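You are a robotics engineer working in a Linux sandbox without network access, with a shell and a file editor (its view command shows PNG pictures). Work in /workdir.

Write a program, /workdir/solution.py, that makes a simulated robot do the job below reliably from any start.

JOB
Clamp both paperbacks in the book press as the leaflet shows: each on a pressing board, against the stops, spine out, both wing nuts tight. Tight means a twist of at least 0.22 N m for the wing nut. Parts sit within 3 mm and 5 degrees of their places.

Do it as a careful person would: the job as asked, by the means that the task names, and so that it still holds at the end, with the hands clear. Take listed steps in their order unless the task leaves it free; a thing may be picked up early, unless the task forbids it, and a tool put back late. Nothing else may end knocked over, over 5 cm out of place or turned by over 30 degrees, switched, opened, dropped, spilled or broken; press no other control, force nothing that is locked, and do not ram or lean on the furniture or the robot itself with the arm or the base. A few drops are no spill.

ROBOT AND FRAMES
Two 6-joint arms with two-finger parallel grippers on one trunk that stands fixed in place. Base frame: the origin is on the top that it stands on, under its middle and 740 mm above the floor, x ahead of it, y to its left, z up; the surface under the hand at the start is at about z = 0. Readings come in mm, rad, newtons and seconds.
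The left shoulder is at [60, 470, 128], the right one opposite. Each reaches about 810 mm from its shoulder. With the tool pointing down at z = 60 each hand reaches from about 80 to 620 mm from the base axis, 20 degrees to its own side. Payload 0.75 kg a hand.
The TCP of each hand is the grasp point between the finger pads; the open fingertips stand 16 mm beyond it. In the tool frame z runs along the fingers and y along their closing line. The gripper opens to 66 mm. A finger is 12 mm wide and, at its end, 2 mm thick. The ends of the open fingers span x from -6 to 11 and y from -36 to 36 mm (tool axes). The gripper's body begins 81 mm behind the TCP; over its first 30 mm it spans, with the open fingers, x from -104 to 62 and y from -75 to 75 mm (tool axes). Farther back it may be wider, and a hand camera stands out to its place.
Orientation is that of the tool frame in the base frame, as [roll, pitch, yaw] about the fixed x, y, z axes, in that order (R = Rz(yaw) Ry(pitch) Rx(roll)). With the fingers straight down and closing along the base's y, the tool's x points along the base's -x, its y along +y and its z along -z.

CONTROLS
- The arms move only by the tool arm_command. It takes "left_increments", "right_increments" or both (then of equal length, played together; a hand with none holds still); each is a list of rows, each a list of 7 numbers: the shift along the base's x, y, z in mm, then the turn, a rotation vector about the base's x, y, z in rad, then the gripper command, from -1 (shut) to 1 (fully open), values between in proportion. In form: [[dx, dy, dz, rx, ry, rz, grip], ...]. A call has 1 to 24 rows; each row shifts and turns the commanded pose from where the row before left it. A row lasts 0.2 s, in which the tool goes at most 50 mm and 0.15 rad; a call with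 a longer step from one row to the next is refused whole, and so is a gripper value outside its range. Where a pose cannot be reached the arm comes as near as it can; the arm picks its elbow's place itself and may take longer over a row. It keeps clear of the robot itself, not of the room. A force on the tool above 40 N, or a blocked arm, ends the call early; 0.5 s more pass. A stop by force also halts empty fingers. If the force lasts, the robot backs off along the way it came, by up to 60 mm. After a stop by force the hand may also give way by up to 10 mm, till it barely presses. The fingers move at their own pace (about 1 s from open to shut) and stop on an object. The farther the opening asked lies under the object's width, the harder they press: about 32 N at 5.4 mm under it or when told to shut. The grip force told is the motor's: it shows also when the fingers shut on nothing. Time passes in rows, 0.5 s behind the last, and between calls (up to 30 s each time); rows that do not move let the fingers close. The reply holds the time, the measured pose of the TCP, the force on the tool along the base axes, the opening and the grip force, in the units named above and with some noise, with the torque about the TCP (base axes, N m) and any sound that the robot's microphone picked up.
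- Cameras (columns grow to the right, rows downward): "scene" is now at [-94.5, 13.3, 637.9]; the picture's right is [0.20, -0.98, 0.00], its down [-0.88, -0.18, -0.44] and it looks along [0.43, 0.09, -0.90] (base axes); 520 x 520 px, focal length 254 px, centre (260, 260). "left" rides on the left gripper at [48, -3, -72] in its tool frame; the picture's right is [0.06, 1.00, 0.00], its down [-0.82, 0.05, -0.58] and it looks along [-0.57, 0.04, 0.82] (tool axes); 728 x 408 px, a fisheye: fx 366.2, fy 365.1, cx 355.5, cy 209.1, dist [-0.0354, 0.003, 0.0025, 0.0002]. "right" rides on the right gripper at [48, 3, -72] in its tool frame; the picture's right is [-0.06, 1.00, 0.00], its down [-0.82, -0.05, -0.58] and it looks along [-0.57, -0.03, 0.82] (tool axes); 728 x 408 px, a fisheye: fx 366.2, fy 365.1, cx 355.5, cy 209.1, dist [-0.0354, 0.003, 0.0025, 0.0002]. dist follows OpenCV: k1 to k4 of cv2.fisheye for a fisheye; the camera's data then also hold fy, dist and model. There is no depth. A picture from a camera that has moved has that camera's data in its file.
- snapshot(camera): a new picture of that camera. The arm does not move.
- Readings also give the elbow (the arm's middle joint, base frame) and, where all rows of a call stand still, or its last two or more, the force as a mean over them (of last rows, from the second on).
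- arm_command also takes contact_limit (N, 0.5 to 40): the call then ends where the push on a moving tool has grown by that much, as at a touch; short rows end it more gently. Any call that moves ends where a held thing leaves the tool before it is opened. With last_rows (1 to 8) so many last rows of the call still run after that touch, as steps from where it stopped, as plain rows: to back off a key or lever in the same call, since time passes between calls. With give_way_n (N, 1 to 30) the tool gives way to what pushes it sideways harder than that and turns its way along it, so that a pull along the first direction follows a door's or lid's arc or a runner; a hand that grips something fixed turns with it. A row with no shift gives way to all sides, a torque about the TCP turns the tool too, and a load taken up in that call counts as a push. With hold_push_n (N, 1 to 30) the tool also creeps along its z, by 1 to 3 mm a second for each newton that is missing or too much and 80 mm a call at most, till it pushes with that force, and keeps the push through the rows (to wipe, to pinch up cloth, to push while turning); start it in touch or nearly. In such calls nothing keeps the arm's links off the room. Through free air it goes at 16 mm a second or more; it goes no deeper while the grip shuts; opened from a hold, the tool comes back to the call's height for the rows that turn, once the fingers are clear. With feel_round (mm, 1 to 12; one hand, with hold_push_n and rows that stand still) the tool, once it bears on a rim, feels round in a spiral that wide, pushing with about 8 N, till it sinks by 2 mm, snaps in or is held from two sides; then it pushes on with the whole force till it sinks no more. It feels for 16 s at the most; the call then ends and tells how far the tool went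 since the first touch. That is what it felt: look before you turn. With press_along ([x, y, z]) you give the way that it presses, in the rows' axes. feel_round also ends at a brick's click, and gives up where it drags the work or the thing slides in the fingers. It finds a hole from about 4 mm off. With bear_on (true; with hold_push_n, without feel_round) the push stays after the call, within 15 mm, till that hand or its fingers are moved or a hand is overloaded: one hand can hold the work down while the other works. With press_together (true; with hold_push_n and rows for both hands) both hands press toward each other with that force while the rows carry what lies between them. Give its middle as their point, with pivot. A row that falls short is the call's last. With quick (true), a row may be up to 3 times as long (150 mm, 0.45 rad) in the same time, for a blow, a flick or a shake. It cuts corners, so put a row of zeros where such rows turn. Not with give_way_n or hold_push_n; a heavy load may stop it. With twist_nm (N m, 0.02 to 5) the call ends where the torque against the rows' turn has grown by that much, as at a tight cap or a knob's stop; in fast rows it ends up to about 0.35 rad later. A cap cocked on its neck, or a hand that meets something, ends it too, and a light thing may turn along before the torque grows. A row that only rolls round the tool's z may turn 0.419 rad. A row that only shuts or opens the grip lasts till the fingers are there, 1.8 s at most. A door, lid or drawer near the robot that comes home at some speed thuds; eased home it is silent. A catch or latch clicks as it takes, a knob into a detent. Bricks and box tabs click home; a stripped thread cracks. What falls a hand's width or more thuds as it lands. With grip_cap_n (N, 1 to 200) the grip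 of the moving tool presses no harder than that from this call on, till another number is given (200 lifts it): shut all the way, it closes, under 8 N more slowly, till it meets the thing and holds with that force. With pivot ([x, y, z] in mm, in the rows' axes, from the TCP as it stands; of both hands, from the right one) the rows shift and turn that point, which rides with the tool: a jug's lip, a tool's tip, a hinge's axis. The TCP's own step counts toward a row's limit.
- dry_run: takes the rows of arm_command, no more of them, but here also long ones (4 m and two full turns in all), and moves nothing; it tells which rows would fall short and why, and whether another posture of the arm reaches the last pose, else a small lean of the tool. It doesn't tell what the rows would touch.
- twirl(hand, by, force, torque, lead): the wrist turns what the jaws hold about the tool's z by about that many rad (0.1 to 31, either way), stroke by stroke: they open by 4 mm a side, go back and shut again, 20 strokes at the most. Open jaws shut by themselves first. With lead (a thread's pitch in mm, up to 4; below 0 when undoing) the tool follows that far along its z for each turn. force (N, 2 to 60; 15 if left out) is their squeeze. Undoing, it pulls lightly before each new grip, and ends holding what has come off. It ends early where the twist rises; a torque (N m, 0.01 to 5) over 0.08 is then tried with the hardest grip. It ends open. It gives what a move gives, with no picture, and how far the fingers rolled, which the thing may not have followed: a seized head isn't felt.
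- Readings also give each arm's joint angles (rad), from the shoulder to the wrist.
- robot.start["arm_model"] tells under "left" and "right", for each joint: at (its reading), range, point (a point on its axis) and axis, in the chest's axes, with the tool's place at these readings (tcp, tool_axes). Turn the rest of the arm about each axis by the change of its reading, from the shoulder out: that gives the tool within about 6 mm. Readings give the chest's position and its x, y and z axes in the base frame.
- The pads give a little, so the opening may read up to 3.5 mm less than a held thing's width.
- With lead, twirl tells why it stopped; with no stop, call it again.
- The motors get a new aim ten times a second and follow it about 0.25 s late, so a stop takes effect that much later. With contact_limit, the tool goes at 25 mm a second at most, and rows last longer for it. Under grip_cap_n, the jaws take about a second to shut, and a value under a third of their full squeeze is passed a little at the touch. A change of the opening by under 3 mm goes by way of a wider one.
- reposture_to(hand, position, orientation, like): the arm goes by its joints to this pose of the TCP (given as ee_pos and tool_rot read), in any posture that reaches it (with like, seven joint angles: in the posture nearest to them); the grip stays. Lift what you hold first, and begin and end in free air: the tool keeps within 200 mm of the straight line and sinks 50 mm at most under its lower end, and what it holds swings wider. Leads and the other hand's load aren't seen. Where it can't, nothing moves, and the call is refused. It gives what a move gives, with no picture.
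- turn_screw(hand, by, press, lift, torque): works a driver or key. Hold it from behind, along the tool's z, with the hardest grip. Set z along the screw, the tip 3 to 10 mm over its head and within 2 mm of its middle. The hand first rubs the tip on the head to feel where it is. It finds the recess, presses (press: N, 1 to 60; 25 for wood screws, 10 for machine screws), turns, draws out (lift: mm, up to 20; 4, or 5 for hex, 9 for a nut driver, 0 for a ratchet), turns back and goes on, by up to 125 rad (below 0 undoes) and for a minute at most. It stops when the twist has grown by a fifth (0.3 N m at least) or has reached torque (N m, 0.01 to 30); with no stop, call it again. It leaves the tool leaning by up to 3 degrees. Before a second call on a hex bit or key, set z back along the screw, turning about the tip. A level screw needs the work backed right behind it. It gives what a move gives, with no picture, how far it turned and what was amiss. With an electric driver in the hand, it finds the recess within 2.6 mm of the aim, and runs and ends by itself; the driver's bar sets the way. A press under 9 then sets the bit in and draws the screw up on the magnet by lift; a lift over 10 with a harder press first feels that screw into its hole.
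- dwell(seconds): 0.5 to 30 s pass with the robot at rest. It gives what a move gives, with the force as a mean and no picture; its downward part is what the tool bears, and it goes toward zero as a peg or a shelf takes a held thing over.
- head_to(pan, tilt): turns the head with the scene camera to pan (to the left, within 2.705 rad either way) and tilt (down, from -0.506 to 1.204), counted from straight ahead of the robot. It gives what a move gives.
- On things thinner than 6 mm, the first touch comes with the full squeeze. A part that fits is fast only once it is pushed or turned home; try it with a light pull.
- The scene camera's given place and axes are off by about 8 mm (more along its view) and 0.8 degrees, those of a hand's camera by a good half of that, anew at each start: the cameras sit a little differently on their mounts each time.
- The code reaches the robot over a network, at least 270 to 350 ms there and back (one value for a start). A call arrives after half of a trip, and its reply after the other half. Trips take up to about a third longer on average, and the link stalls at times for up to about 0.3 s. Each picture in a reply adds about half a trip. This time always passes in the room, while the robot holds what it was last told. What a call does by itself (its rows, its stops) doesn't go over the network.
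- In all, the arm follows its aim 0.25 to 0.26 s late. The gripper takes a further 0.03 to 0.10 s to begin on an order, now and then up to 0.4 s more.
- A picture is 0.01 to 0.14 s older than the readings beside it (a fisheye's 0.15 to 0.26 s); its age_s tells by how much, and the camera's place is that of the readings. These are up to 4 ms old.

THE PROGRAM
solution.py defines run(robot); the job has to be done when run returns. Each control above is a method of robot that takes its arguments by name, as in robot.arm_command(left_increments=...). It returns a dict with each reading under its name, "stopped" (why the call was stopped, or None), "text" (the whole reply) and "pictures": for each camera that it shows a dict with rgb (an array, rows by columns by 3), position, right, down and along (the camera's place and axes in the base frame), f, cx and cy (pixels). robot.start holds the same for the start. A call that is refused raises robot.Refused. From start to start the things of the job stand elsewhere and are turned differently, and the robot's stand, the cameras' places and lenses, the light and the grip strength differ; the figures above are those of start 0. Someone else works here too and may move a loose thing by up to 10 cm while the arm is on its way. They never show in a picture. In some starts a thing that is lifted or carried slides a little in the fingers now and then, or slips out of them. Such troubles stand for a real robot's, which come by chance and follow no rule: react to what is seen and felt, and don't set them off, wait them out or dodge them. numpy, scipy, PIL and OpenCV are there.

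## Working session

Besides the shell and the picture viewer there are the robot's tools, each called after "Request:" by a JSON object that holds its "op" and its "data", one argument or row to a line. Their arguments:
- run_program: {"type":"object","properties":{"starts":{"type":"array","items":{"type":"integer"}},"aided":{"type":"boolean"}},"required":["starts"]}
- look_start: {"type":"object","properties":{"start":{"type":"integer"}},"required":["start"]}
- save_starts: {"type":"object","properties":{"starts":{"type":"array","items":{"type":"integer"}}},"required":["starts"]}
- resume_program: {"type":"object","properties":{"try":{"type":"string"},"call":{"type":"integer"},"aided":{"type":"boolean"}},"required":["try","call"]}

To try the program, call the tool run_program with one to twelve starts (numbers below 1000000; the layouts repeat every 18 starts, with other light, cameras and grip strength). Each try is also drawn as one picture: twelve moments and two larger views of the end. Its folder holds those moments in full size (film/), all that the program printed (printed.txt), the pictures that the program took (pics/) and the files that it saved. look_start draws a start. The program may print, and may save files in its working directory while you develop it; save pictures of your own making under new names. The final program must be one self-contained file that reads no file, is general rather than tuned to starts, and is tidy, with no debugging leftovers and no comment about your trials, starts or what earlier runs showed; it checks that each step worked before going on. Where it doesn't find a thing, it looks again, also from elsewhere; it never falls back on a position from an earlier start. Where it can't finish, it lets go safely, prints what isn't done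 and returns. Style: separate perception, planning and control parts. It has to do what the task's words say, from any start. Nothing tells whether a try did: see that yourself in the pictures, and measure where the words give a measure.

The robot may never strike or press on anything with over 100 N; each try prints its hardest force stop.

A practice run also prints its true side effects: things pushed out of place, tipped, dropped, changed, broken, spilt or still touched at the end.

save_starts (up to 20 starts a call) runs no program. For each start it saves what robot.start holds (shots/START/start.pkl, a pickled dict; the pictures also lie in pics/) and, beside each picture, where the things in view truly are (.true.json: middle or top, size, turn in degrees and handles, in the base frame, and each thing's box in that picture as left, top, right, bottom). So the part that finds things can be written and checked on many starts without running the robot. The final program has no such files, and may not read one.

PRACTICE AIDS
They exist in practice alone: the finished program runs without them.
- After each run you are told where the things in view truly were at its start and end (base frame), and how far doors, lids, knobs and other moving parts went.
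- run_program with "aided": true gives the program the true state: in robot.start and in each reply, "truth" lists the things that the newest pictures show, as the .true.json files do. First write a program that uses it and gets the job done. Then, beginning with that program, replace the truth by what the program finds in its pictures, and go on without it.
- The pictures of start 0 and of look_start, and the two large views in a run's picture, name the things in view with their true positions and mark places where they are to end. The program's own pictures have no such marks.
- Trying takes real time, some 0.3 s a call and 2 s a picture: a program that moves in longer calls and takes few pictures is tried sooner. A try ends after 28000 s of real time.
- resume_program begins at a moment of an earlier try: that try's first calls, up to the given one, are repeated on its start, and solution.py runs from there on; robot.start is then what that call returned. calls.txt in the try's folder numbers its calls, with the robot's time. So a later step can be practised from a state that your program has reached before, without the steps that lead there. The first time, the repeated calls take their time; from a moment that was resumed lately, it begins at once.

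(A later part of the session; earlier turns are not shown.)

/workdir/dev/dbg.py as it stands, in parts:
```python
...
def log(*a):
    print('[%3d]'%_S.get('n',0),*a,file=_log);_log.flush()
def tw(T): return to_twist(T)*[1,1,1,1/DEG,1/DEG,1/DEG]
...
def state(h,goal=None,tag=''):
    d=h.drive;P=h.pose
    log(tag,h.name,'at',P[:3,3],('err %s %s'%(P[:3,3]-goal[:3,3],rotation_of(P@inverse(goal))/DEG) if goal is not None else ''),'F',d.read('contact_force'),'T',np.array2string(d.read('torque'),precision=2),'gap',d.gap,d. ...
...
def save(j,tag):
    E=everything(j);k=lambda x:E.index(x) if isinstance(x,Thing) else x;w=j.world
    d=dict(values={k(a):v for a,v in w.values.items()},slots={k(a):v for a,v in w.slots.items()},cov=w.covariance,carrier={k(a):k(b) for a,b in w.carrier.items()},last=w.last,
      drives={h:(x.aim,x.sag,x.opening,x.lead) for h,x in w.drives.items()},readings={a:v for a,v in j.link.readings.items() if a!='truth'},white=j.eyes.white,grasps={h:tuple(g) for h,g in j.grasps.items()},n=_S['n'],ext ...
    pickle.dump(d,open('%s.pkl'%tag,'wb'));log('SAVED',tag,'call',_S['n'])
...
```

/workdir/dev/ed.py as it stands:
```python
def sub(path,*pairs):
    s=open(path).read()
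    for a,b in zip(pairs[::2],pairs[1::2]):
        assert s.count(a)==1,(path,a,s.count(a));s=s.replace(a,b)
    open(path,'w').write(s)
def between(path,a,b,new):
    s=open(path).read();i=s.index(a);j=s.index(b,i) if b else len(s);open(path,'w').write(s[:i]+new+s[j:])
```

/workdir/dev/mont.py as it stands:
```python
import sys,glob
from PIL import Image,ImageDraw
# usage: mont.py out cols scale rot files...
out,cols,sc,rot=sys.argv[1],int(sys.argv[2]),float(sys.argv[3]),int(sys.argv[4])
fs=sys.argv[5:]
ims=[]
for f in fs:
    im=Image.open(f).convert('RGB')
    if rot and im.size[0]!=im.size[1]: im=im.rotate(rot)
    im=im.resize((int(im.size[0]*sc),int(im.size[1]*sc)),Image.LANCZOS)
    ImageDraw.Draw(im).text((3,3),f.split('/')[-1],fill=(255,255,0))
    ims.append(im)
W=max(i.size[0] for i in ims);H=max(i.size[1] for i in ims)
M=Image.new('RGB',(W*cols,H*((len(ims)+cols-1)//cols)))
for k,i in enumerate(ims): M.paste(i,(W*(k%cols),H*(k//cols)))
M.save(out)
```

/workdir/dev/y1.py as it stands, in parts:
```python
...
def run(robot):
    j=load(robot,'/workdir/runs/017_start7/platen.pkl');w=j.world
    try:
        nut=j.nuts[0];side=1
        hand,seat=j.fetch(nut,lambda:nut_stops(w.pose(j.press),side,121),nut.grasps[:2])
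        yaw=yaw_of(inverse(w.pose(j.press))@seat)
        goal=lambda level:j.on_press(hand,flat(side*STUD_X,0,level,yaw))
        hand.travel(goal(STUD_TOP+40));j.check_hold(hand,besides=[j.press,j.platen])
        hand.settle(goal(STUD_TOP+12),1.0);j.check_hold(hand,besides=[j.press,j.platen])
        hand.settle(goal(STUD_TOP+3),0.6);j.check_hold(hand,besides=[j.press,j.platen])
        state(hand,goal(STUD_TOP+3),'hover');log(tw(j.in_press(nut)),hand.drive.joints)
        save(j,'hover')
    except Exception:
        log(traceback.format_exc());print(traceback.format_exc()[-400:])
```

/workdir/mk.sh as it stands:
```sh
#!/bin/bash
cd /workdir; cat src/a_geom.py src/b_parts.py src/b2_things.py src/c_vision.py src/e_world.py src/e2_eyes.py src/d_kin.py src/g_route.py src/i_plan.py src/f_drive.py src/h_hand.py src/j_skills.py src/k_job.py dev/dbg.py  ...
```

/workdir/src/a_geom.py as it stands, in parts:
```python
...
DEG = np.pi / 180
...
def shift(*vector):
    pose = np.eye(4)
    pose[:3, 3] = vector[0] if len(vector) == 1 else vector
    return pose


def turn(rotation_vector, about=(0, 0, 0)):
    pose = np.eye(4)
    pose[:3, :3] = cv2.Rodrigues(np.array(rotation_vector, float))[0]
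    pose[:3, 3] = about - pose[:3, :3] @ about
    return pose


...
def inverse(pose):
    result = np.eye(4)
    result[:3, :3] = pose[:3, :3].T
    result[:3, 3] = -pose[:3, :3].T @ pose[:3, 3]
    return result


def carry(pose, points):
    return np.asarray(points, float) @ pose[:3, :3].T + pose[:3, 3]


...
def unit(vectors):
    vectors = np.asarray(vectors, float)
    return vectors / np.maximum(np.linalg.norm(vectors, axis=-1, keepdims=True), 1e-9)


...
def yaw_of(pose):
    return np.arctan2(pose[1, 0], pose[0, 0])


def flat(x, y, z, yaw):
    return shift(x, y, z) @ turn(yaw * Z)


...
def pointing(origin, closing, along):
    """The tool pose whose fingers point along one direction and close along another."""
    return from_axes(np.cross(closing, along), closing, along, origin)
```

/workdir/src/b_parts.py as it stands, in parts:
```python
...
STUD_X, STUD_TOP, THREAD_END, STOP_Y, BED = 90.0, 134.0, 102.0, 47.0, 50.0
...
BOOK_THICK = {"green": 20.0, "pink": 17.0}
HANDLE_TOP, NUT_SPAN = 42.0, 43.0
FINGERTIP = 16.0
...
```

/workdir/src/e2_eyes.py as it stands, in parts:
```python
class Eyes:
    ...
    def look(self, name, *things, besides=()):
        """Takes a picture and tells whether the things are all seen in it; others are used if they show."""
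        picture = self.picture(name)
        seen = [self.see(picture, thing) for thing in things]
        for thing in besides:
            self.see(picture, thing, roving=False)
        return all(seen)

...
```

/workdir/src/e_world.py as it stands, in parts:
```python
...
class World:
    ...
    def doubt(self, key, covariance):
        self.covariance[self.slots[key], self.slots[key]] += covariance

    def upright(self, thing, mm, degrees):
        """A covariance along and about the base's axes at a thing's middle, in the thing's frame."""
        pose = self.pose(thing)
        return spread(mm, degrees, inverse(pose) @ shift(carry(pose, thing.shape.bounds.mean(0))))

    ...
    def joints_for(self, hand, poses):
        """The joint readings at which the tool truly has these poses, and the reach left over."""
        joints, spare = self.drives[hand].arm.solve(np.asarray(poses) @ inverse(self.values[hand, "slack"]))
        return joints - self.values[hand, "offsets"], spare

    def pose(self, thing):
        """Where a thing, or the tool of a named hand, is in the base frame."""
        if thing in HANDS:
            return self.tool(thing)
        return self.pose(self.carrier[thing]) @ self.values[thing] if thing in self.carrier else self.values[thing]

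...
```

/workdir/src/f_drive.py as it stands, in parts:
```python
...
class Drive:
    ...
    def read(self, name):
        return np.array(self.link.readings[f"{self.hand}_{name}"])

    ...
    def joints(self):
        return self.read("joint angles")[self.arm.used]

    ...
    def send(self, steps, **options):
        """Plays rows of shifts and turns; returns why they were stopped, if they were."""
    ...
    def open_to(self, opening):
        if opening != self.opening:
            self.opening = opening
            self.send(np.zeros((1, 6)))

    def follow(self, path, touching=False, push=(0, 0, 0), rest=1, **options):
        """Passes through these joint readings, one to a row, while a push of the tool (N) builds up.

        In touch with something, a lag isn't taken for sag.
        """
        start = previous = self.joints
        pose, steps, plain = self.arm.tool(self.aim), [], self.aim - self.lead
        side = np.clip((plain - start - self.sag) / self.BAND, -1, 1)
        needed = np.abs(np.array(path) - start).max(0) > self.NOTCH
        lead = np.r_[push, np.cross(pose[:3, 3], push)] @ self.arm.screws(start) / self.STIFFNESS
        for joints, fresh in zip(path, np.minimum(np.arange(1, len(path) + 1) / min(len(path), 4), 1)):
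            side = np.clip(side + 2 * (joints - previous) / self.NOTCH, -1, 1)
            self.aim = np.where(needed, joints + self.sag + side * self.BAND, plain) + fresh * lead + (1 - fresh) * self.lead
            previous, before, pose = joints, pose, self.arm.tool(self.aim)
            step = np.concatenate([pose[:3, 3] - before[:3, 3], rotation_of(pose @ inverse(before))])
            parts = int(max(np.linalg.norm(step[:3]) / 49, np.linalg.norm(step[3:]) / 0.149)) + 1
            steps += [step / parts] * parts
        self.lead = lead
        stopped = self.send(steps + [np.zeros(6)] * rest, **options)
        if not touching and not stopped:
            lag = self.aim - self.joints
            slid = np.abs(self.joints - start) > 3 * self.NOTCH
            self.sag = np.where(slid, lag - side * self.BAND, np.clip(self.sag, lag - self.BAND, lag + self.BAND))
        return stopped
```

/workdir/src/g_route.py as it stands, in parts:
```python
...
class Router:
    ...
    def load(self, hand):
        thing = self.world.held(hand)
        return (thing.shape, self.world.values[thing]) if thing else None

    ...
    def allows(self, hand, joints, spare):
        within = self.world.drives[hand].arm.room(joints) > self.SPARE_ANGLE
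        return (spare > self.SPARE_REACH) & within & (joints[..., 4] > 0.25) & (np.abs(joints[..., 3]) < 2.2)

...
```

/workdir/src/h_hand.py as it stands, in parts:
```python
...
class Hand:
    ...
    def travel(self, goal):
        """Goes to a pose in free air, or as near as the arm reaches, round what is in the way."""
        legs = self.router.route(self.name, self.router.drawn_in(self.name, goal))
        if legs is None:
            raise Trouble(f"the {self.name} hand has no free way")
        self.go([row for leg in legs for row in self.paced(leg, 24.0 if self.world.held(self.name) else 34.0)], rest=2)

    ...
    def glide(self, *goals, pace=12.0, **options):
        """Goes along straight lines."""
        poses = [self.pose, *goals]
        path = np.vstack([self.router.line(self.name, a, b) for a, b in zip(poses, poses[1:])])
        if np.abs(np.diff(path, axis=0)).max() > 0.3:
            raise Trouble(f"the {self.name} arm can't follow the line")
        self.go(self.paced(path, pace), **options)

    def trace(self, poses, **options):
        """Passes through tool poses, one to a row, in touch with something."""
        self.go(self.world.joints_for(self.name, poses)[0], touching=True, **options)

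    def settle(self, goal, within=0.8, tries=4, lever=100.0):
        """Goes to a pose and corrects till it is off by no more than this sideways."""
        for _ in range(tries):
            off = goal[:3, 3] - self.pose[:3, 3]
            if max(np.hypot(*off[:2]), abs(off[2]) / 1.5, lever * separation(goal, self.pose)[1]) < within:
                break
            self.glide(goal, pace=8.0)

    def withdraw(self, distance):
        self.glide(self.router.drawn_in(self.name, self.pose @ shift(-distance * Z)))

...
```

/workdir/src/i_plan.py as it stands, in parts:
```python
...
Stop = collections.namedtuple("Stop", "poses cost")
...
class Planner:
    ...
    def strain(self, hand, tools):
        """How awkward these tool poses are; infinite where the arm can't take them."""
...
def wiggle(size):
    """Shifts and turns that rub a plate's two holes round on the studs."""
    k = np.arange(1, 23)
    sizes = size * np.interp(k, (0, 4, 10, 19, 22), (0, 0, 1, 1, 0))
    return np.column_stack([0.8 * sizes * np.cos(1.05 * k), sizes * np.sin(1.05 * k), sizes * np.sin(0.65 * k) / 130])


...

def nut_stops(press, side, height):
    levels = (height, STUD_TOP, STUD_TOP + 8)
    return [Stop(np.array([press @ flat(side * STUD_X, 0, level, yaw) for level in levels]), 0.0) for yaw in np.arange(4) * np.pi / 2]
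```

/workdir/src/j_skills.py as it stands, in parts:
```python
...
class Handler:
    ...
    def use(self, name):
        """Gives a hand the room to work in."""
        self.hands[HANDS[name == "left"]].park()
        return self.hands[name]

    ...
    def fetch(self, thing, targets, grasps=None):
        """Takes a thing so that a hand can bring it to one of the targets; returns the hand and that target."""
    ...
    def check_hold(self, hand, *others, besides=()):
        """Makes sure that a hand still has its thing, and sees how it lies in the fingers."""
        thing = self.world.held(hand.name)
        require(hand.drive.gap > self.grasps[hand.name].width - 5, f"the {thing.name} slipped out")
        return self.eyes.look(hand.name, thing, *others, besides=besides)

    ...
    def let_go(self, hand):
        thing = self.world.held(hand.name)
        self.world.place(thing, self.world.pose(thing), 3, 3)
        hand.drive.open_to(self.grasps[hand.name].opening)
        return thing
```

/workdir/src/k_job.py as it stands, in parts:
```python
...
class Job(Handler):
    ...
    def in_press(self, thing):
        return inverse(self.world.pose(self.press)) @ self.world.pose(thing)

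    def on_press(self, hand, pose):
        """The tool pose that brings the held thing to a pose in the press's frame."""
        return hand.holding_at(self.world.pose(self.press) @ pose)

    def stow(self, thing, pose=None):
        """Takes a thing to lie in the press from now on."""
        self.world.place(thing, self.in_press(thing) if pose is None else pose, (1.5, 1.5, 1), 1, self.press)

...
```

```bash
cd /workdir && grep -v -E "see left (press|platen)" runs/019_start7/log.txt | cut -c1-210; python dev/mont.py /tmp/m.png 2 1 0 $(ls runs/019_start7/ov_*left.jpg | tail -4)
```

```text
[  0] left joint diff [-2.  2.  4.  0. -4.  2.]
[  0] right joint diff [ 0.  0.  0.  0.  0. -1.]
[351]  see left wing nut OK (126 0.66 0.35) (126 0.71 0.31) chi 6 d [ 0.  -0.4  0.1 -0.2  0.  -0.2] at [320.9  47.1 156.9] yaw -172.3 up [-0.5 -0.2 57.3] held [ 0.1 -0.1  0.3  0.1 -0.2 -0.1]
[351] turned left at [320.9  47.2 167.5]  F [-5.3  9.5 -5.2] T [-0.1  -0.11 -0.05] gap 41.7 27.4
[351]    nut [  88.2    0.2  143.3   -0.3   -0.  -151.8] j6 2.67
[355]  see left wing nut OK (126 0.67 0.35) (122 0.69 0.35) chi 4 d [ 0.  -0.4  0.1 -0.3 -0.1 -0.1] at [322.   46.7 149.1] yaw -172.3 up [-0.4 -0.3 57.3] held [ 0.1 -0.2  0.3  0.  -0.2 -0.1]
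[355] hover left at [322.2  46.6 161.7]  F [-0.3  0.9  2.9] T [ 0.1  -0.07 -0.05] gap 41.7 28.1
[355]    nut [  89.7    0.2  137.5   -0.1    0.1 -151.7] j6 2.67
[357]  see left wing nut OK (126 0.67 0.34) (122 0.71 0.35) chi 2 d [-0.  -0.1  0.3 -0.1 -0.1  0.1] at [322.4  47.4 140.5] yaw -171.9 up [-0.2 -0.7 57.3] held [ 0.1 -0.2  0.4  0.  -0.2 -0. ]
[357] rubbed left at [322.3  46.8 151.7]  F [-1.6  1.9  2.8] T [0.28 0.09 0.  ] gap 41.7 28.2
[357]    nut [  89.5    0.5  127.5   -0.5    0.6 -151.3] j6 2.67
[359]  see left wing nut OK (126 0.76 0.33) chi 4 d [-0.1 -0.1  0.4 -0.4  0.   0.1] at [323.   46.3 141.3] yaw 87.6 up [-0.8 -0.  57.3] held [ 0.1 -0.2  0.4 -0.1 -0.2 -0. ]
[359] turn left at [322.3  46.7 151. ]  F [ 10.2 -19.    3.3] T [0.7  0.   0.11] gap 41.7 28.1
[359]    nut [ 90.    0.3 126.9  -0.4  -0.3 108.2] j6 0.92
[361]  see left wing nut OK (126 0.67 0.30) (120 0.82 0.35) chi 12 d [ 0.1  0.7  2.1 -2.  -1.3  0.8] at [322.8  46.2 140.9] yaw -12.4 up [-0.5 -0.3 57.3] held [ 0.2 -0.2  0.7 -0.3 -0.4  0.1]
[361] turn left at [322.6  46.4 151.2]  F [ 5.6 -8.7 -4.4] T [ 0.04 -0.3   0.06] gap 41.7 28.3
[361]    nut [ 90.   -0.  127.3   0.    0.1   8.2] j6 -0.83
[363]  see left wing nut OK (122 0.70 0.29) (123 0.69 0.31) chi 2 d [ 0.  -0.2  0.1 -0.  -0.1  0.1] at [322.6  46.9 139.7] yaw -112.5 up [-0.2 -0.7 57.3] held [ 0.2 -0.2  0.7 -0.3 -0.4  0.1]
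[363] turn left at [322.7  46.3 150.9]  F [ 10.4 -17.2   4.3] T [0.6  0.05 0.08] gap 41.7 27.8
[363]    nut [ 89.9   0.1 127.   -0.2   0.8 -92.1] j6 -2.58
[367]  see left wing nut OK (158 0.76 0.33) chi 1 d [-0.4 -0.1  0.1 -0.6 -0.1  0.3] at [322.5  46.4 139.9] yaw -112.6 up [ 0.  -0.3 57.3] 
[367]    nut [ 89.7  -0.3 127.2  -0.4   0.6 -92. ]
[367] SAVED started call 367
```

View /tmp/m.png

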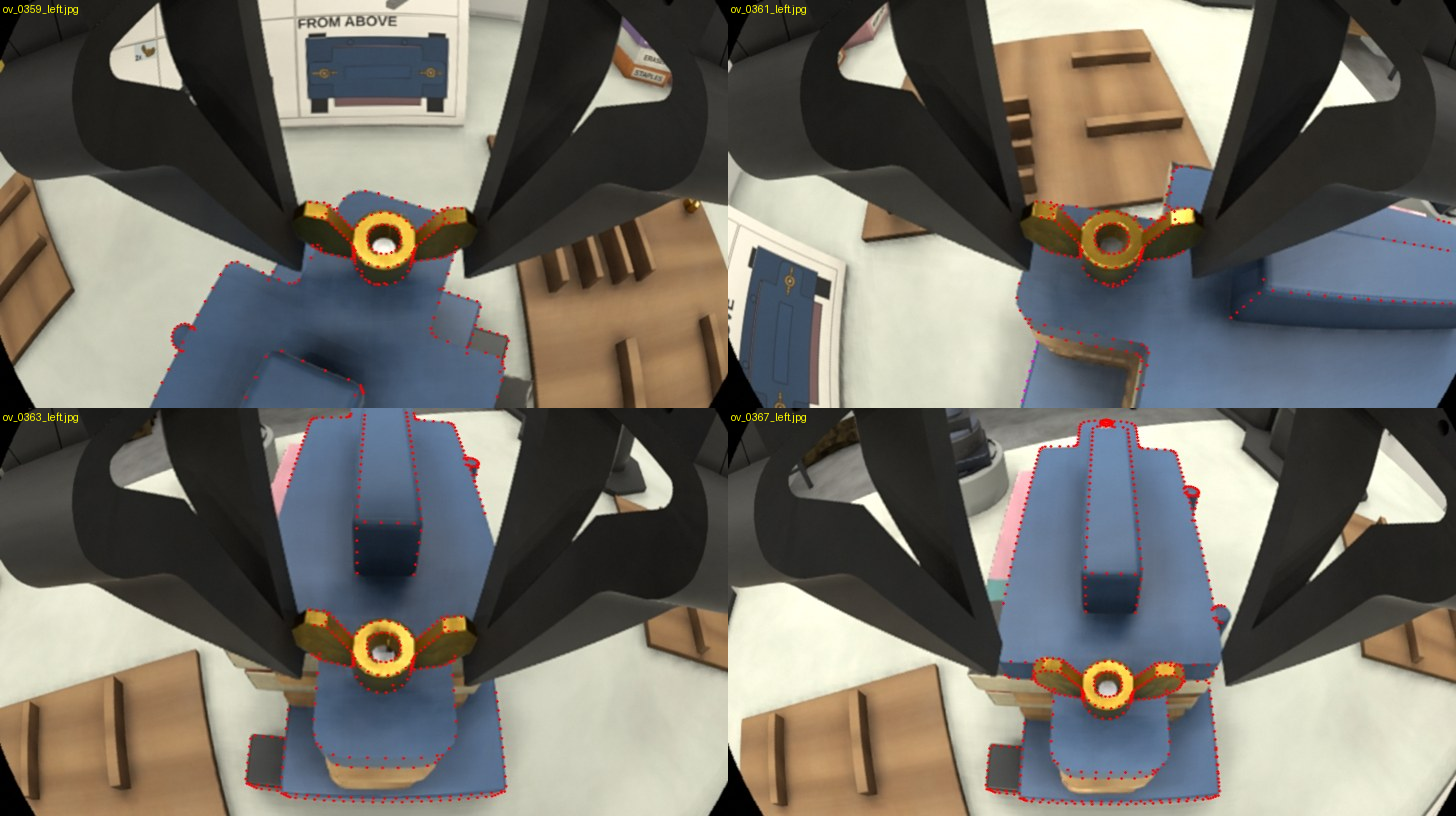

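```bash
cd /workdir && cat > dev/y3.py <<'E'
import traceback
def run(robot):
    j=load(robot,'/workdir/runs/019_start7/started.pkl');w=j.world
    try:
        nut=j.nuts[0];side=1;hand=j.hands['left'];d=hand.drive
        def tool(a,level): return w.pose(j.press)@flat(side*STUD_X,0,level,a)@pointing(0*Z,X,-Z)@shift(-1.6,0,-FINGERTIP)
        def rep(t): log(t,'tool',tw(inverse(w.pose(j.press))@hand.pose)[:3],'phi %.1f'%(phi()/DEG),'j6 %.3f'%d.joints[5],'lag %.1f'%((d.aim-d.joints)[5]*1000),'F',d.read('contact_force'),'T',np.array2string(d.read('torque'),precision=2),'gap',d.gap,d.read('grasp_force'))
        def phi(): P=inverse(w.pose(j.press))@hand.pose;return np.arctan2(P[1,1],P[0,1])
        d.open_to(25.)
        for k in range(12):
            N=j.in_press(nut);z=N[2,3];psi=yaw_of(N)
            j6=d.joints[5];a0=phi();a=psi+np.pi/2
            a=a0+(2.8-j6)-((a0+2.8-j6-a)%np.pi)
            hand.glide(tool(a0,z+34),*[tool(b,z+34) for b in np.linspace(a0,a,8)[1:]],pace=40)
            j.eyes.look('left',nut,besides=[j.press,j.platen]);log('   nut',tw(j.in_press(nut)))
            hand.settle(tool(a,z+12),1.2,3);rep('in')
            span=min(d.joints[5]+2.85,np.pi+52*DEG)
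            st=d.follow(w.joints_for('left',[tool(b,z+11.5) for b in np.linspace(a,a-span,int(span/.14)+2)[1:]])[0],touching=True,twist_nm=0.15)
            rep('pushed %s'%st)
            if st: break
            j.stow(nut,flat(side*STUD_X,0,z-0.6,phi()-38*DEG));w.doubt(nut,w.upright(nut,0,(0,0,6)))
            hand.glide(tool(phi()+.3,z+12),tool(phi()+.3,z+34),pace=25)
        save(j,'snug')
    except Exception:
        log(traceback.format_exc());print(traceback.format_exc()[-400:])
E
./mk.sh dev/y3.py
```

```text
(no output)
```

Request:
{"op": "resume_program", "data": {
  "try": "019_start7",
  "call": 367
}}

```text
start 7: the program ran to its end; ended at 1231 s after 96 calls; force stops 0; side effects: press nut is still touched; picture: runs/020_start7/film.png
truly, at the start (base frame, mm): press base middle [238.0, 77.0, 67.0], turned -21.0 degrees; pressing board middle [277.0, 488.0, 27.0], turned -127.0 degrees; green paperback middle [410.0, -85.0, 61.0], turned -90.0 degrees; pressing board middle [371.0, 416.0, 27.0], turned -127.0 degrees; pink paperback middle [410.0, -140.0, 61.0], turned -90.0 degrees; press platen middle [267.0, -170.0, 43.0], turned -90.0 degrees; wing nut middle [373.0, -268.0, 20.0], turned 86.0 degrees; wing nut middle [418.0, -261.0, 20.0], turned -51.0 degrees; press parts holder middle [355.0, -170.0, 15.0], turned -90.0 degrees; book press leaflet middle [600.0, 180.0, 133.0], turned -89.0 degrees; board rest middle [324.0, 452.0, 11.0], turned -127.0 degrees
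truly, at the end (base frame, mm): press base middle [238.0, 77.0, 67.0], turned -21.0 degrees; pressing board middle [238.0, 77.0, 55.0], turned -21.0 degrees; green paperback middle [234.0, 73.0, 69.0], turned -42.0 degrees; pressing board middle [239.0, 78.0, 83.0], turned 159.0 degrees; pink paperback middle [236.0, 71.0, 96.0], turned -29.0 degrees; press platen middle [240.0, 78.0, 132.0], turned 159.0 degrees; wing nut middle [322.0, 46.0, 132.0], turned 19.0 degrees; wing nut middle [418.0, -261.0, 20.0], turned -51.0 degrees; press parts holder middle [355.0, -170.0, 15.0], turned -90.0 degrees; book press leaflet middle [600.0, 180.0, 133.0], turned -89.0 degrees; board rest middle [324.0, 452.0, 11.0], turned -127.0 degrees
```

```bash
cd /workdir && grep -v -E "see left (press|wing)" runs/020_start7/log.txt | cut -c1-200 | sed 's/stopped in row.*after the stop//'; python dev/mont.py /tmp/m.png 2 1 0 $(ls runs/020_start7/ov_*left.jpg | tail -3) $(ls runs/020_start7/film/*| tail -1)
```

```text
[  0] left joint diff [-2.  4. -7.  3.  7. -2.]
[  0] right joint diff [0. 0. 0. 0. 0. 0.]
[371]  see left platen OK (168 0.82 0.62) chi 7 d [-0.1 -0.5 -0.1  0.8  0.   0.1] at [237.9  79.7 127.3] yaw -20.7 up [-0.4  0.6 57.3] 
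[371]    nut [ 89.7  -0.1 127.4  -0.6   0.3 -92.1]
[373] in tool [ 90.4   1.1 155.3] phi 178.1 j6 2.138 lag 5.0 F [ 10.4 -17.    1.7] T [-0.07  0.04 -0.03] gap 24.8 0.1
[375] pushed None tool [ 87.6  -1.7 160.1] phi -53.6 j6 -1.904 lag -3.4 F [ 3.9 -7.2 -0.9] T [-0.06 -0.12  0.06] gap 25.1 1.0
[379]  see left platen OK (165 0.81 0.64) chi 5 d [-0.  -0.3 -0.2  0.8  0.   0.1] at [237.8  79.6 127.3] yaw -20.7 up [-0.4  0.5 57.3] 
[379]    nut [ 89.9  -0.  127.   -0.4  -0.5 -87.9]
[382] in tool [ 88.2   3.1 154.7] phi 178.5 j6 2.142 lag -1.5 F [-9.7 15.8 -7.4] T [-0.26 -0.22 -0.02] gap 24.8 0.0
[384] pushed None tool [ 88.2  -3.5 156. ] phi -53.6 j6 -1.904 lag -3.2 F [ 0.4 -3.3 -3. ] T [-0.25 -0.26  0.04] gap 25.6 1.3
[388]  see left platen OK (155 0.89 0.67) chi 11 d [-0.  -0.2 -0.1  1.1  0.   0.1] at [237.8  79.6 127.3] yaw -20.6 up [-0.5  0.4 57.3] 
[388]    nut [ 90.    0.3 126.1  -0.1  -0.7 -89.8]
[391] in tool [ 88.5   2.6 152.1] phi 178.7 j6 2.147 lag -1.2 F [  7.5 -10.1   5.5] T [0.27 0.28 0.02] gap 24.9 0.1
[393] pushed None tool [ 88.   -2.7 156.5] phi -53.7 j6 -1.908 lag -4.1 F [ 3.4 -6.2 -1.5] T [-0.19 -0.23  0.06] gap 25.4 1.4
[397]  see left platen FAIL (165 0.75 0.68) chi 34 d [-0.  -0.8  1.1  1.   0.5  0.1] at [237.7  79.7 127.3] yaw -20.6 up [-0.5  0.4 57.3] 
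[397]    nut [ 90.   -0.6 126.9  -0.2   0.3 -89.5]
[398] in tool [ 89.7   0.8 153.1] phi 178.2 j6 2.138 lag 3.1 F [ 12.1 -20.4   4.4] T [0.28 0.18 0.05] gap 25.0 0.1
[400] pushed None tool [ 88.   -2.4 156.6] phi -53.4 j6 -1.899 lag -6.6 F [ 11.2 -21.5   6.7] T [0.23 0.29 0.11] gap 25.3 1.2
[404]  see left platen OK (160 0.76 0.67) chi 4 d [ 0.1 -0.  -0.2  0.7  0.2  0.1] at [237.7  79.7 127.3] yaw -20.6 up [-0.5  0.4 57.3] 
[404]    nut [ 90.   -0.3 125.5  -0.2  -0.9 -88.7]
[407] in tool [ 90.9   1.2 153.5] phi 178.7 j6 2.145 lag 2.2 F [ 1.  -3.1  5.7] T [ 0.33  0.11 -0.02] gap 24.9 0.0
[409] pushed None tool [ 88.2  -1.1 148.9] phi -53.1 j6 -1.899 lag -4.2 F [ 2.8 -4.9 -1.1] T [-0.38 -0.11  0.08] gap 25.4 1.3
[413]  see left platen OK (151 0.89 0.57) chi 21 d [ 0.2 -0.9 -0.7  1.  -0.  -0.1] at [237.7  79.6 127.2] yaw -20.6 up [-0.5  0.3 57.3] 
[413]    nut [ 89.9  -0.5 124.6  -0.7  -0.8 -92.4]
[414] in tool [ 89.3   0.8 153.3] phi 179.0 j6 2.155 lag 2.7 F [ 12.7 -23.    5.3] T [ 0.32  0.07 -0.03] gap 25.1 0.1
[416] pushed None tool [ 87.5   0.7 155.4] phi -52.6 j6 -1.895 lag -4.4 F [-3.1  6.2 -6.7] T [-0.35 -0.15  0.04] gap 25.2 0.3
[420]  see left platen OK (166 0.85 0.63) chi 8 d [-0.1 -0.3 -0.1  0.8  0.1  0.1] at [237.7  79.6 127.2] yaw -20.6 up [-0.6  0.2 57.3] 
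[420]    nut [ 89.8  -0.1 124.   -0.6  -0.4 -87.3]
[422] in tool [ 90.1   1.5 152.6] phi 179.5 j6 2.161 lag 3.2 F [ 5.5 -6.2  5.4] T [0.26 0.27 0.  ] gap 24.8 0.1
[424] pushed None tool [ 87.8  -0.8 150.2] phi -52.1 j6 -1.881 lag -7.9 F [ 3.1 -4.6 -0.7] T [-0.22 -0.15  0.05] gap 25.2 0.7
[428]  see left platen OK (165 0.86 0.64) chi 24 d [-0.  -0.2 -1.1  0.9 -0.1  0.2] at [237.7  79.5 127.1] yaw -20.6 up [-0.6  0.1 57.3] 
[428]    nut [ 90.   -0.1 122.9  -0.6  -0.7 -93.2]
[430] in tool [ 89.1   0.8 149.8] phi 179.9 j6 2.169 lag -7.2 F [ 2.  -4.2  3. ] T [0.06 0.04 0.03] gap 24.8 0.0
[432] pushed None tool [ 87.8  -0.8 153.6] phi -51.9 j6 -1.881 lag -6.3 F [  9.8 -19.    5.1] T [0.22 0.11 0.1 ] gap 25.2 1.5
[436]  see left platen OK (165 0.86 0.66) chi 6 d [-0.1 -0.1  0.1  0.7  0.   0.1] at [237.7  79.5 127.1] yaw -20.6 up [-0.6  0.1 57.3] 
[436]    nut [ 89.9  -0.2 123.1  -0.3  -0.3 -87.9]
[438] in tool [ 90.8   2.5 150.9] phi -179.9 j6 2.169 lag -4.8 F [  7.5 -13.1   2. ] T [0.14 0.07 0.  ] gap 25.0 0.0
[440] pushed None tool [ 87.7   0.2 153.7] phi -52.0 j6 -1.881 lag -1.3 F [-0.2  2.1 -5.5] T [-0.1  -0.17  0.05] gap 25.1 0.5
[444]  see left platen FAIL (157 0.85 0.65) chi 26 d [-0.   0.  -1.1  0.9 -0.1  0.2] at [237.7  79.5 127.1] yaw -20.6 up [-0.6  0.1 57.3] 
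[444]    nut [ 89.9  -0.3 122.   -0.4  -0.7 -86.5]
[447] in tool [ 88.7   2.6 148.2] phi -179.9 j6 2.164 lag 3.0 F [-7.2 10.3 -5.6] T [-0.24 -0.24 -0.03] gap 25.0 0.2
[449] pushed None tool [ 87.5  -2.3 153.4] phi -52.0 j6 -1.874 lag -5.4 F [  9.1 -18.6   6. ] T [0.26 0.25 0.1 ] gap 25.1 1.1
[453]  see left platen OK (163 0.80 0.68) chi 7 d [-0.   0.  -0.1  0.7  0.1  0.1] at [237.7  79.5 127.1] yaw -20.6 up [-0.6  0.  57.3] 
[453]    nut [ 90.   -0.4 121.8  -0.3  -0.7 -86.3]
[454] in tool [ 90.3   1.8 149.9] phi -179.6 j6 2.173 lag -1.1 F [ 13.6 -21.    4.7] T [ 0.36  0.09 -0.05] gap 25.0 0.1
[456] pushed None tool [ 87.6  -1.  150.8] phi -51.5 j6 -1.868 lag -8.7 F [ 3.8 -6.3 -1.3] T [-0.2  -0.2   0.13] gap 25.2 1.3
[460]  see left platen OK (166 0.55 0.27) chi 9 d [ 0.9  0.1  0.2 -0.2  0.5  0. ] at [237.7  79.5 127.1] yaw -20.6 up [-0.6  0.  57.3] 
[460]    nut [ 89.5  -0.1 120.2   0.2  -0.6 -86.8]
[462] in tool [ 89.6   1.4 150. ] phi -179.4 j6 2.173 lag -4.1 F [ 3.7 -7.5  6.3] T [ 0.24  0.22 -0.02] gap 24.8 0.0
[463] STOPPED arm_command stopped in row 14 (left hand): the torque grew by the amount asked; the commanded pose is now the measured one
[463] pushed stopped in row 14 (left hand): the torque grew by the amount asked; the commanded pose is now the measured one tool [ 92.3  -0.4 148.5] phi 77.4 j6 0.374 lag 0.0 F [ 5.8 -9.1  5.4] T [0.3
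[463] SAVED snug call 463
```

View /tmp/m.png

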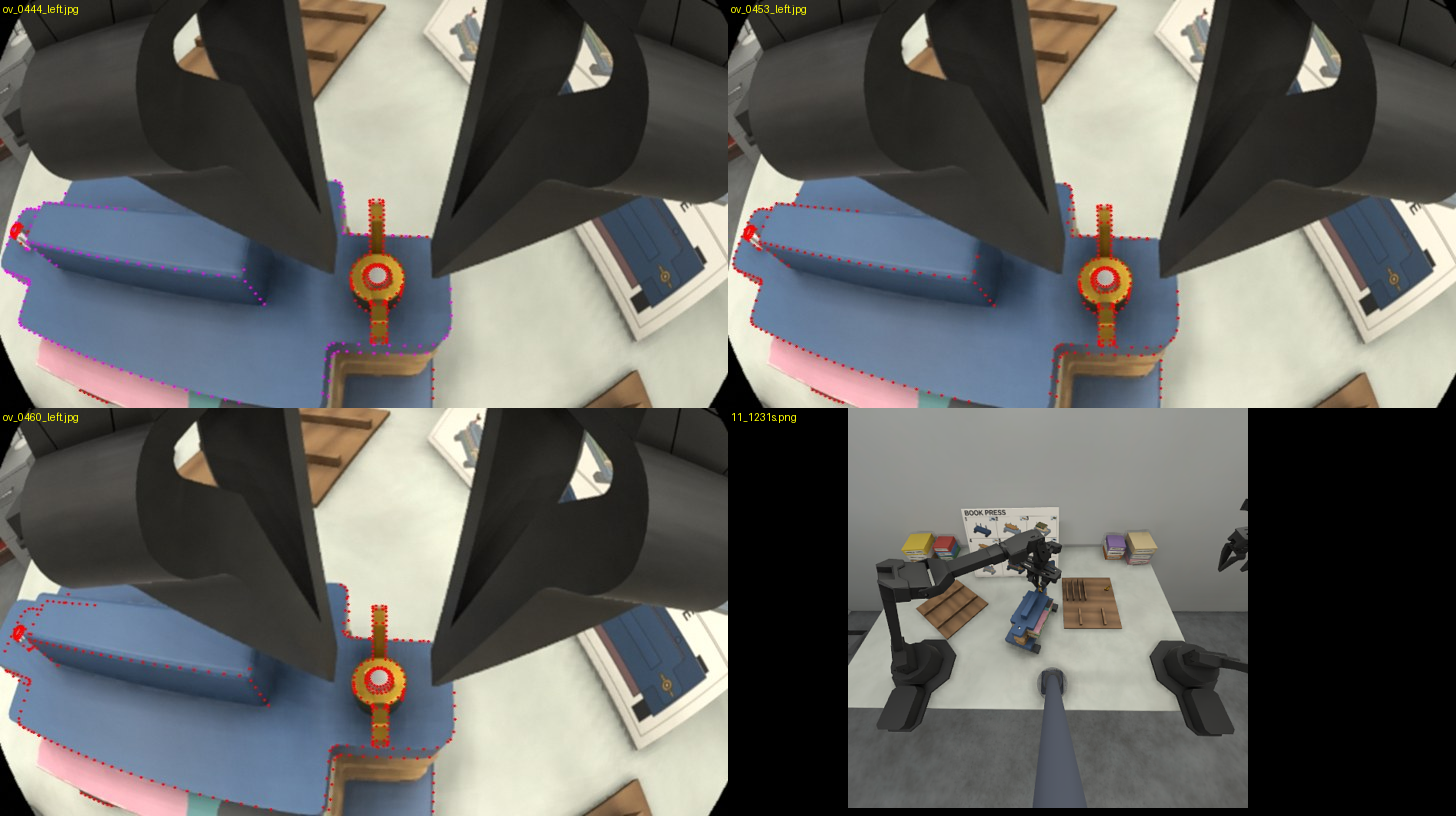

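```bash
cd /workdir && python - <<'E'
import sys;sys.path.insert(0,'dev')
from ed import *
sub('src/b_parts.py','HANDLE_TOP, NUT_SPAN = 42.0, 43.0','HANDLE_TOP, NUT_SPAN, NUT_HEIGHT, PITCH, THREAD_START = 42.0, 43.0, 24.0, 1.25, 128.0')
between('src/i_plan.py','def nut_stops',None,'''def on_stud(side, level, yaw=0.0):
    return flat(side * STUD_X, 0, level, yaw)


def nut_stops(press, side):
    """A nut on a stud at any turn: where its thread starts, turned on a little, and over the stud."""
    return [Stop(press @ np.array([on_stud(side, THREAD_START, yaw), on_stud(side, THREAD_START, yaw - 0.7),
                                   on_stud(side, STUD_TOP + 8, yaw)]), 0.0) for yaw in np.arange(0, 360, 15) * DEG]


def between_wings(nut, shoulder, lean):
    """The tool pose with the fingertips on either side of a nut's hub, leaning towards the shoulder."""
    axis = unit(np.cross(Z, shoulder - nut[:3, 3]))
    return shift(carry(nut, (11 + 9 * lean) * Z)) @ turn(lean * axis) @ flat(0, 0, FINGERTIP, yaw_of(nut)) @ pointing(0 * Z, Y, -Z)


def nut_turns(nut, shoulders):
    """Ways to turn a nut with the fingertips, each as tool poses all round."""
    return [(8 * lean, hand, [between_wings(nut, shoulders[hand], lean) @ turn(roll * Z) for roll in np.arange(12) * np.pi / 6])
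            for hand in HANDS for lean in np.arange(0, 31, 3) * DEG]


''')
sub('src/f_drive.py','''    def follow(self''','''    def roll(self, angle, pace=0.4, **options):
        """Turns the last joint alone, clockwise as seen from behind the tool."""
        count, axis = int(abs(angle) / pace) + 1, self.arm.tool(self.aim)[:3, 2]
        self.aim = self.aim - angle * np.eye(6)[5]
        return self.send([np.r_[0 * Z, axis * angle / count]] * count + [np.zeros(6)] * 2, **options)

    @property
    def twist(self):
        """The torque that the last joint gives, clockwise as seen from behind the tool."""
        return float(-self.read("torque") @ self.arm.tool(self.joints)[:3, 2])

    def follow(self''')
E
cat > dev/y4.py <<'E'
import traceback
def longest_sweep(j,hand,tools):
    joints,spare=j.world.joints_for(hand,np.array(tools));ok=j.router.allows(hand,joints,spare)&np.isfinite(j.planner.strain(hand,np.array(tools)))
    n=len(tools);best=(0,0)
    for a in range(n):
        k=0
        while k<n and ok[(a+k)%n] and (k==0 or np.abs(joints[(a+k)%n]-joints[(a+k-1)%n]).max()<0.6): k+=1
        best=max(best,(k,a))
    return best
def start_nut(j,nut,side,turn_held=True):
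    w=j.world
    hand,seat=j.fetch(nut,lambda:nut_stops(w.pose(j.press),side),nut.grasps[:6])
    yaws=-np.arange(36)*10*DEG
    k,a=longest_sweep(j,hand.name,[j.on_press(hand,on_stud(side,STUD_TOP,y)) for y in yaws]);yaw=yaws[a]-.1;span=min((k-2)*10*DEG,4)
    log('sweep',k,a)
    goal=lambda level,a=0,x=0,y=0:j.on_press(hand,shift(x,y,0)@on_stud(side,level,yaw+a))
    def rep(t):
        j.check_hold(hand,besides=[j.press,j.platen]);state(hand,None,t);log('   nut',tw(j.in_press(nut)),'j6 %.2f'%hand.drive.joints[5])
    hand.travel(goal(STUD_TOP+40));rep('high')
    hand.settle(goal(STUD_TOP+12),1.0);rep('low')
    hand.settle(goal(STUD_TOP+3),0.6)
    hand.trace([goal(STUD_TOP-3,0,*p[:2]) for p in wiggle(1.0)],push=-5*Z);rep('rubbed')
    if turn_held:
        hand.trace([goal(THREAD_START,-a) for a in np.linspace(0,span,int(span/.14)+2)[1:]],push=-3*Z);rep('turned')
    hand.glide(hand.pose,touching=True)
    pose=j.in_press(nut);j.let_go(hand);j.stow(nut,pose);hand.withdraw(25)
    j.eyes.look(hand.name,nut,besides=[j.press,j.platen]);log('   nut',tw(j.in_press(nut)))
class Turner:
    def __init__(s,j,nut,side,lean=None):
        s.j,s.nut,s.side=j,nut,side;w=j.world
        sh={h:d.arm.shoulder for h,d in w.drives.items()}
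        o=[(c+np.sort(j.planner.strain(h,np.array(t)))[-2],h,l) for (c,h,t),l in zip(nut_turns(w.pose(nut),sh),list(np.arange(0,31,3)*DEG)*2)]
        _,name,s.lean=min(o);s.lean=lean or s.lean;s.hand=j.use(name);s.sh=sh[name];log('turner',name,s.lean/DEG)
        s.hand.drive.open_to(24.);s.hand.travel(s.entry()@shift(-25*Z))
    def entry(s):
        T=between_wings(s.j.world.pose(s.nut),s.sh,s.lean);c=[T,T@turn(np.pi*Z)]
        return min(c,key=lambda T:abs(s.j.world.joints_for(s.hand.name,T)[0][5]-1.38))
    def enter(s):
        j,h=s.j,s.hand;d=h.drive
        d.roll(d.joints[5]-j.world.joints_for(h.name,s.entry())[0][5])
        j.eyes.look(h.name,s.nut,besides=[j.press,j.platen]);log('   nut',tw(j.in_press(s.nut)),'gap %.2f'%((inverse(j.world.pose(j.platen))@j.world.pose(s.nut))[2,3]-16))
        h.settle(s.entry(),1.5,3);s.j6=d.joints[5];s.rep('in')
    def rep(s,t):
        d=s.hand.drive;log(t,'off',tw(inverse(s.j.world.pose(s.j.press)@on_stud(s.side,s.j.in_press(s.nut)[2,3]))@s.hand.pose@shift(16*Z))[:3],'rolled %.1f'%((s.j6-d.joints[5])/DEG),'lag %.1f'%((d.aim-d.joints)[5]*1000),'twist %.3f'%d.twist,'F',d.read('contact_force'),'gap',d.gap,d.read('grasp_force'))
    def leave(s):
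        j,h=s.j,s.hand;w=j.world;a=max(s.j6-h.drive.joints[5]-52*DEG,0)
        w.values[s.nut]=w.values[s.nut]@flat(0,0,-a/2/np.pi*PITCH,-a);w.doubt(s.nut,w.upright(s.nut,(0.1,0.1,.2),(0.5,0.5,8)))
        h.drive.roll(-.5);h.glide(between_wings(w.pose(s.nut),s.sh,s.lean)@turn(-.4*Z)@shift(-23*Z) if 0 else h.pose@shift(-24*Z))
    def stroke(s,pace=.25):
        s.enter();d=s.hand.drive
        st=d.roll(min(d.joints[5]+2.9,232*DEG),pace,twist_nm=0.12);s.rep('pushed %s'%bool(st));s.leave();return st
def run(robot):
    j=load(robot,'/workdir/runs/017_start7/platen.pkl');w=j.world
    try:
        for nut,side in zip(j.nuts,(1,-1)):
            start_nut(j,nut,side,side==1);save(j,'started%d'%side)
            t=Turner(j,nut,side,None if side==1 else 20*DEG)
            for k in range(12):
                if j.in_press(nut)[2,3]<122.9: break
                t.stroke()
            save(j,'down%d'%side)
    except Exception:
        log(traceback.format_exc());print(traceback.format_exc()[-400:])
E
./mk.sh dev/y4.py
```

```text
(no output)
```

Request:
{"op": "resume_program", "data": {
  "try": "017_start7",
  "call": 299
}}

```text
start 7: the program ran to its end; ended at 1040 s after 114 calls; force stops 1, the hardest at 40 N; side effects: press holder is still touched; picture: runs/021_start7/film.png
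truly, at the start (base frame, mm): press base middle [238.0, 77.0, 67.0], turned -21.0 degrees; pressing board middle [277.0, 488.0, 27.0], turned -127.0 degrees; green paperback middle [410.0, -85.0, 61.0], turned -90.0 degrees; pressing board middle [371.0, 416.0, 27.0], turned -127.0 degrees; pink paperback middle [410.0, -140.0, 61.0], turned -90.0 degrees; press platen middle [267.0, -170.0, 43.0], turned -90.0 degrees; wing nut middle [373.0, -268.0, 20.0], turned 86.0 degrees; wing nut middle [418.0, -261.0, 20.0], turned -51.0 degrees; press parts holder middle [355.0, -170.0, 15.0], turned -90.0 degrees; book press leaflet middle [600.0, 180.0, 133.0], turned -89.0 degrees; board rest middle [324.0, 452.0, 11.0], turned -127.0 degrees
truly, at the end (base frame, mm): press base middle [238.0, 77.0, 67.0], turned -21.0 degrees; pressing board middle [237.0, 76.0, 55.0], turned -21.0 degrees; green paperback middle [234.0, 73.0, 69.0], turned -102.0 degrees; pressing board middle [238.0, 77.0, 83.0], turned 159.0 degrees; pink paperback middle [236.0, 71.0, 96.0], turned -61.0 degrees; press platen middle [237.0, 78.0, 126.0], turned 159.0 degrees; wing nut middle [322.0, 45.0, 134.0], turned -101.0 degrees; wing nut middle [368.0, -177.0, 20.0], turned -55.0 degrees; press parts holder middle [355.0, -170.0, 15.0], turned -90.0 degrees; board rest middle [324.0, 452.0, 11.0], turned -127.0 degrees; chalk packet middle [680.0, -335.0, 70.0], turned -93.0 degrees; staple packet middle [680.0, -335.0, 14.0], turned -91.0 degrees; carbon paper packet middle [660.0, -455.0, 51.0], turned -91.0 degrees; book pocket packet middle [660.0, -455.0, 85.0], turned -88.0 degrees; book press leaflet middle [600.0, 180.0, 133.0], turned -89.0 degrees
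.go(self.paced(path, pace), **options)
    ~~~~~~~^^^^^^^^^^^^^^^^^^^^^^^^^^^^^^^^^^^
  File "solution.py", line 1437, in go
    raise Trouble(f"the {self.name} hand was stopped: {stopped}")
<run_path>.Trouble: the right hand was stopped: stopped in row 4 (right hand): the force on the tool passed its limit at 40 N (the readings are from after the stop); the commanded pose is now the measured one
```

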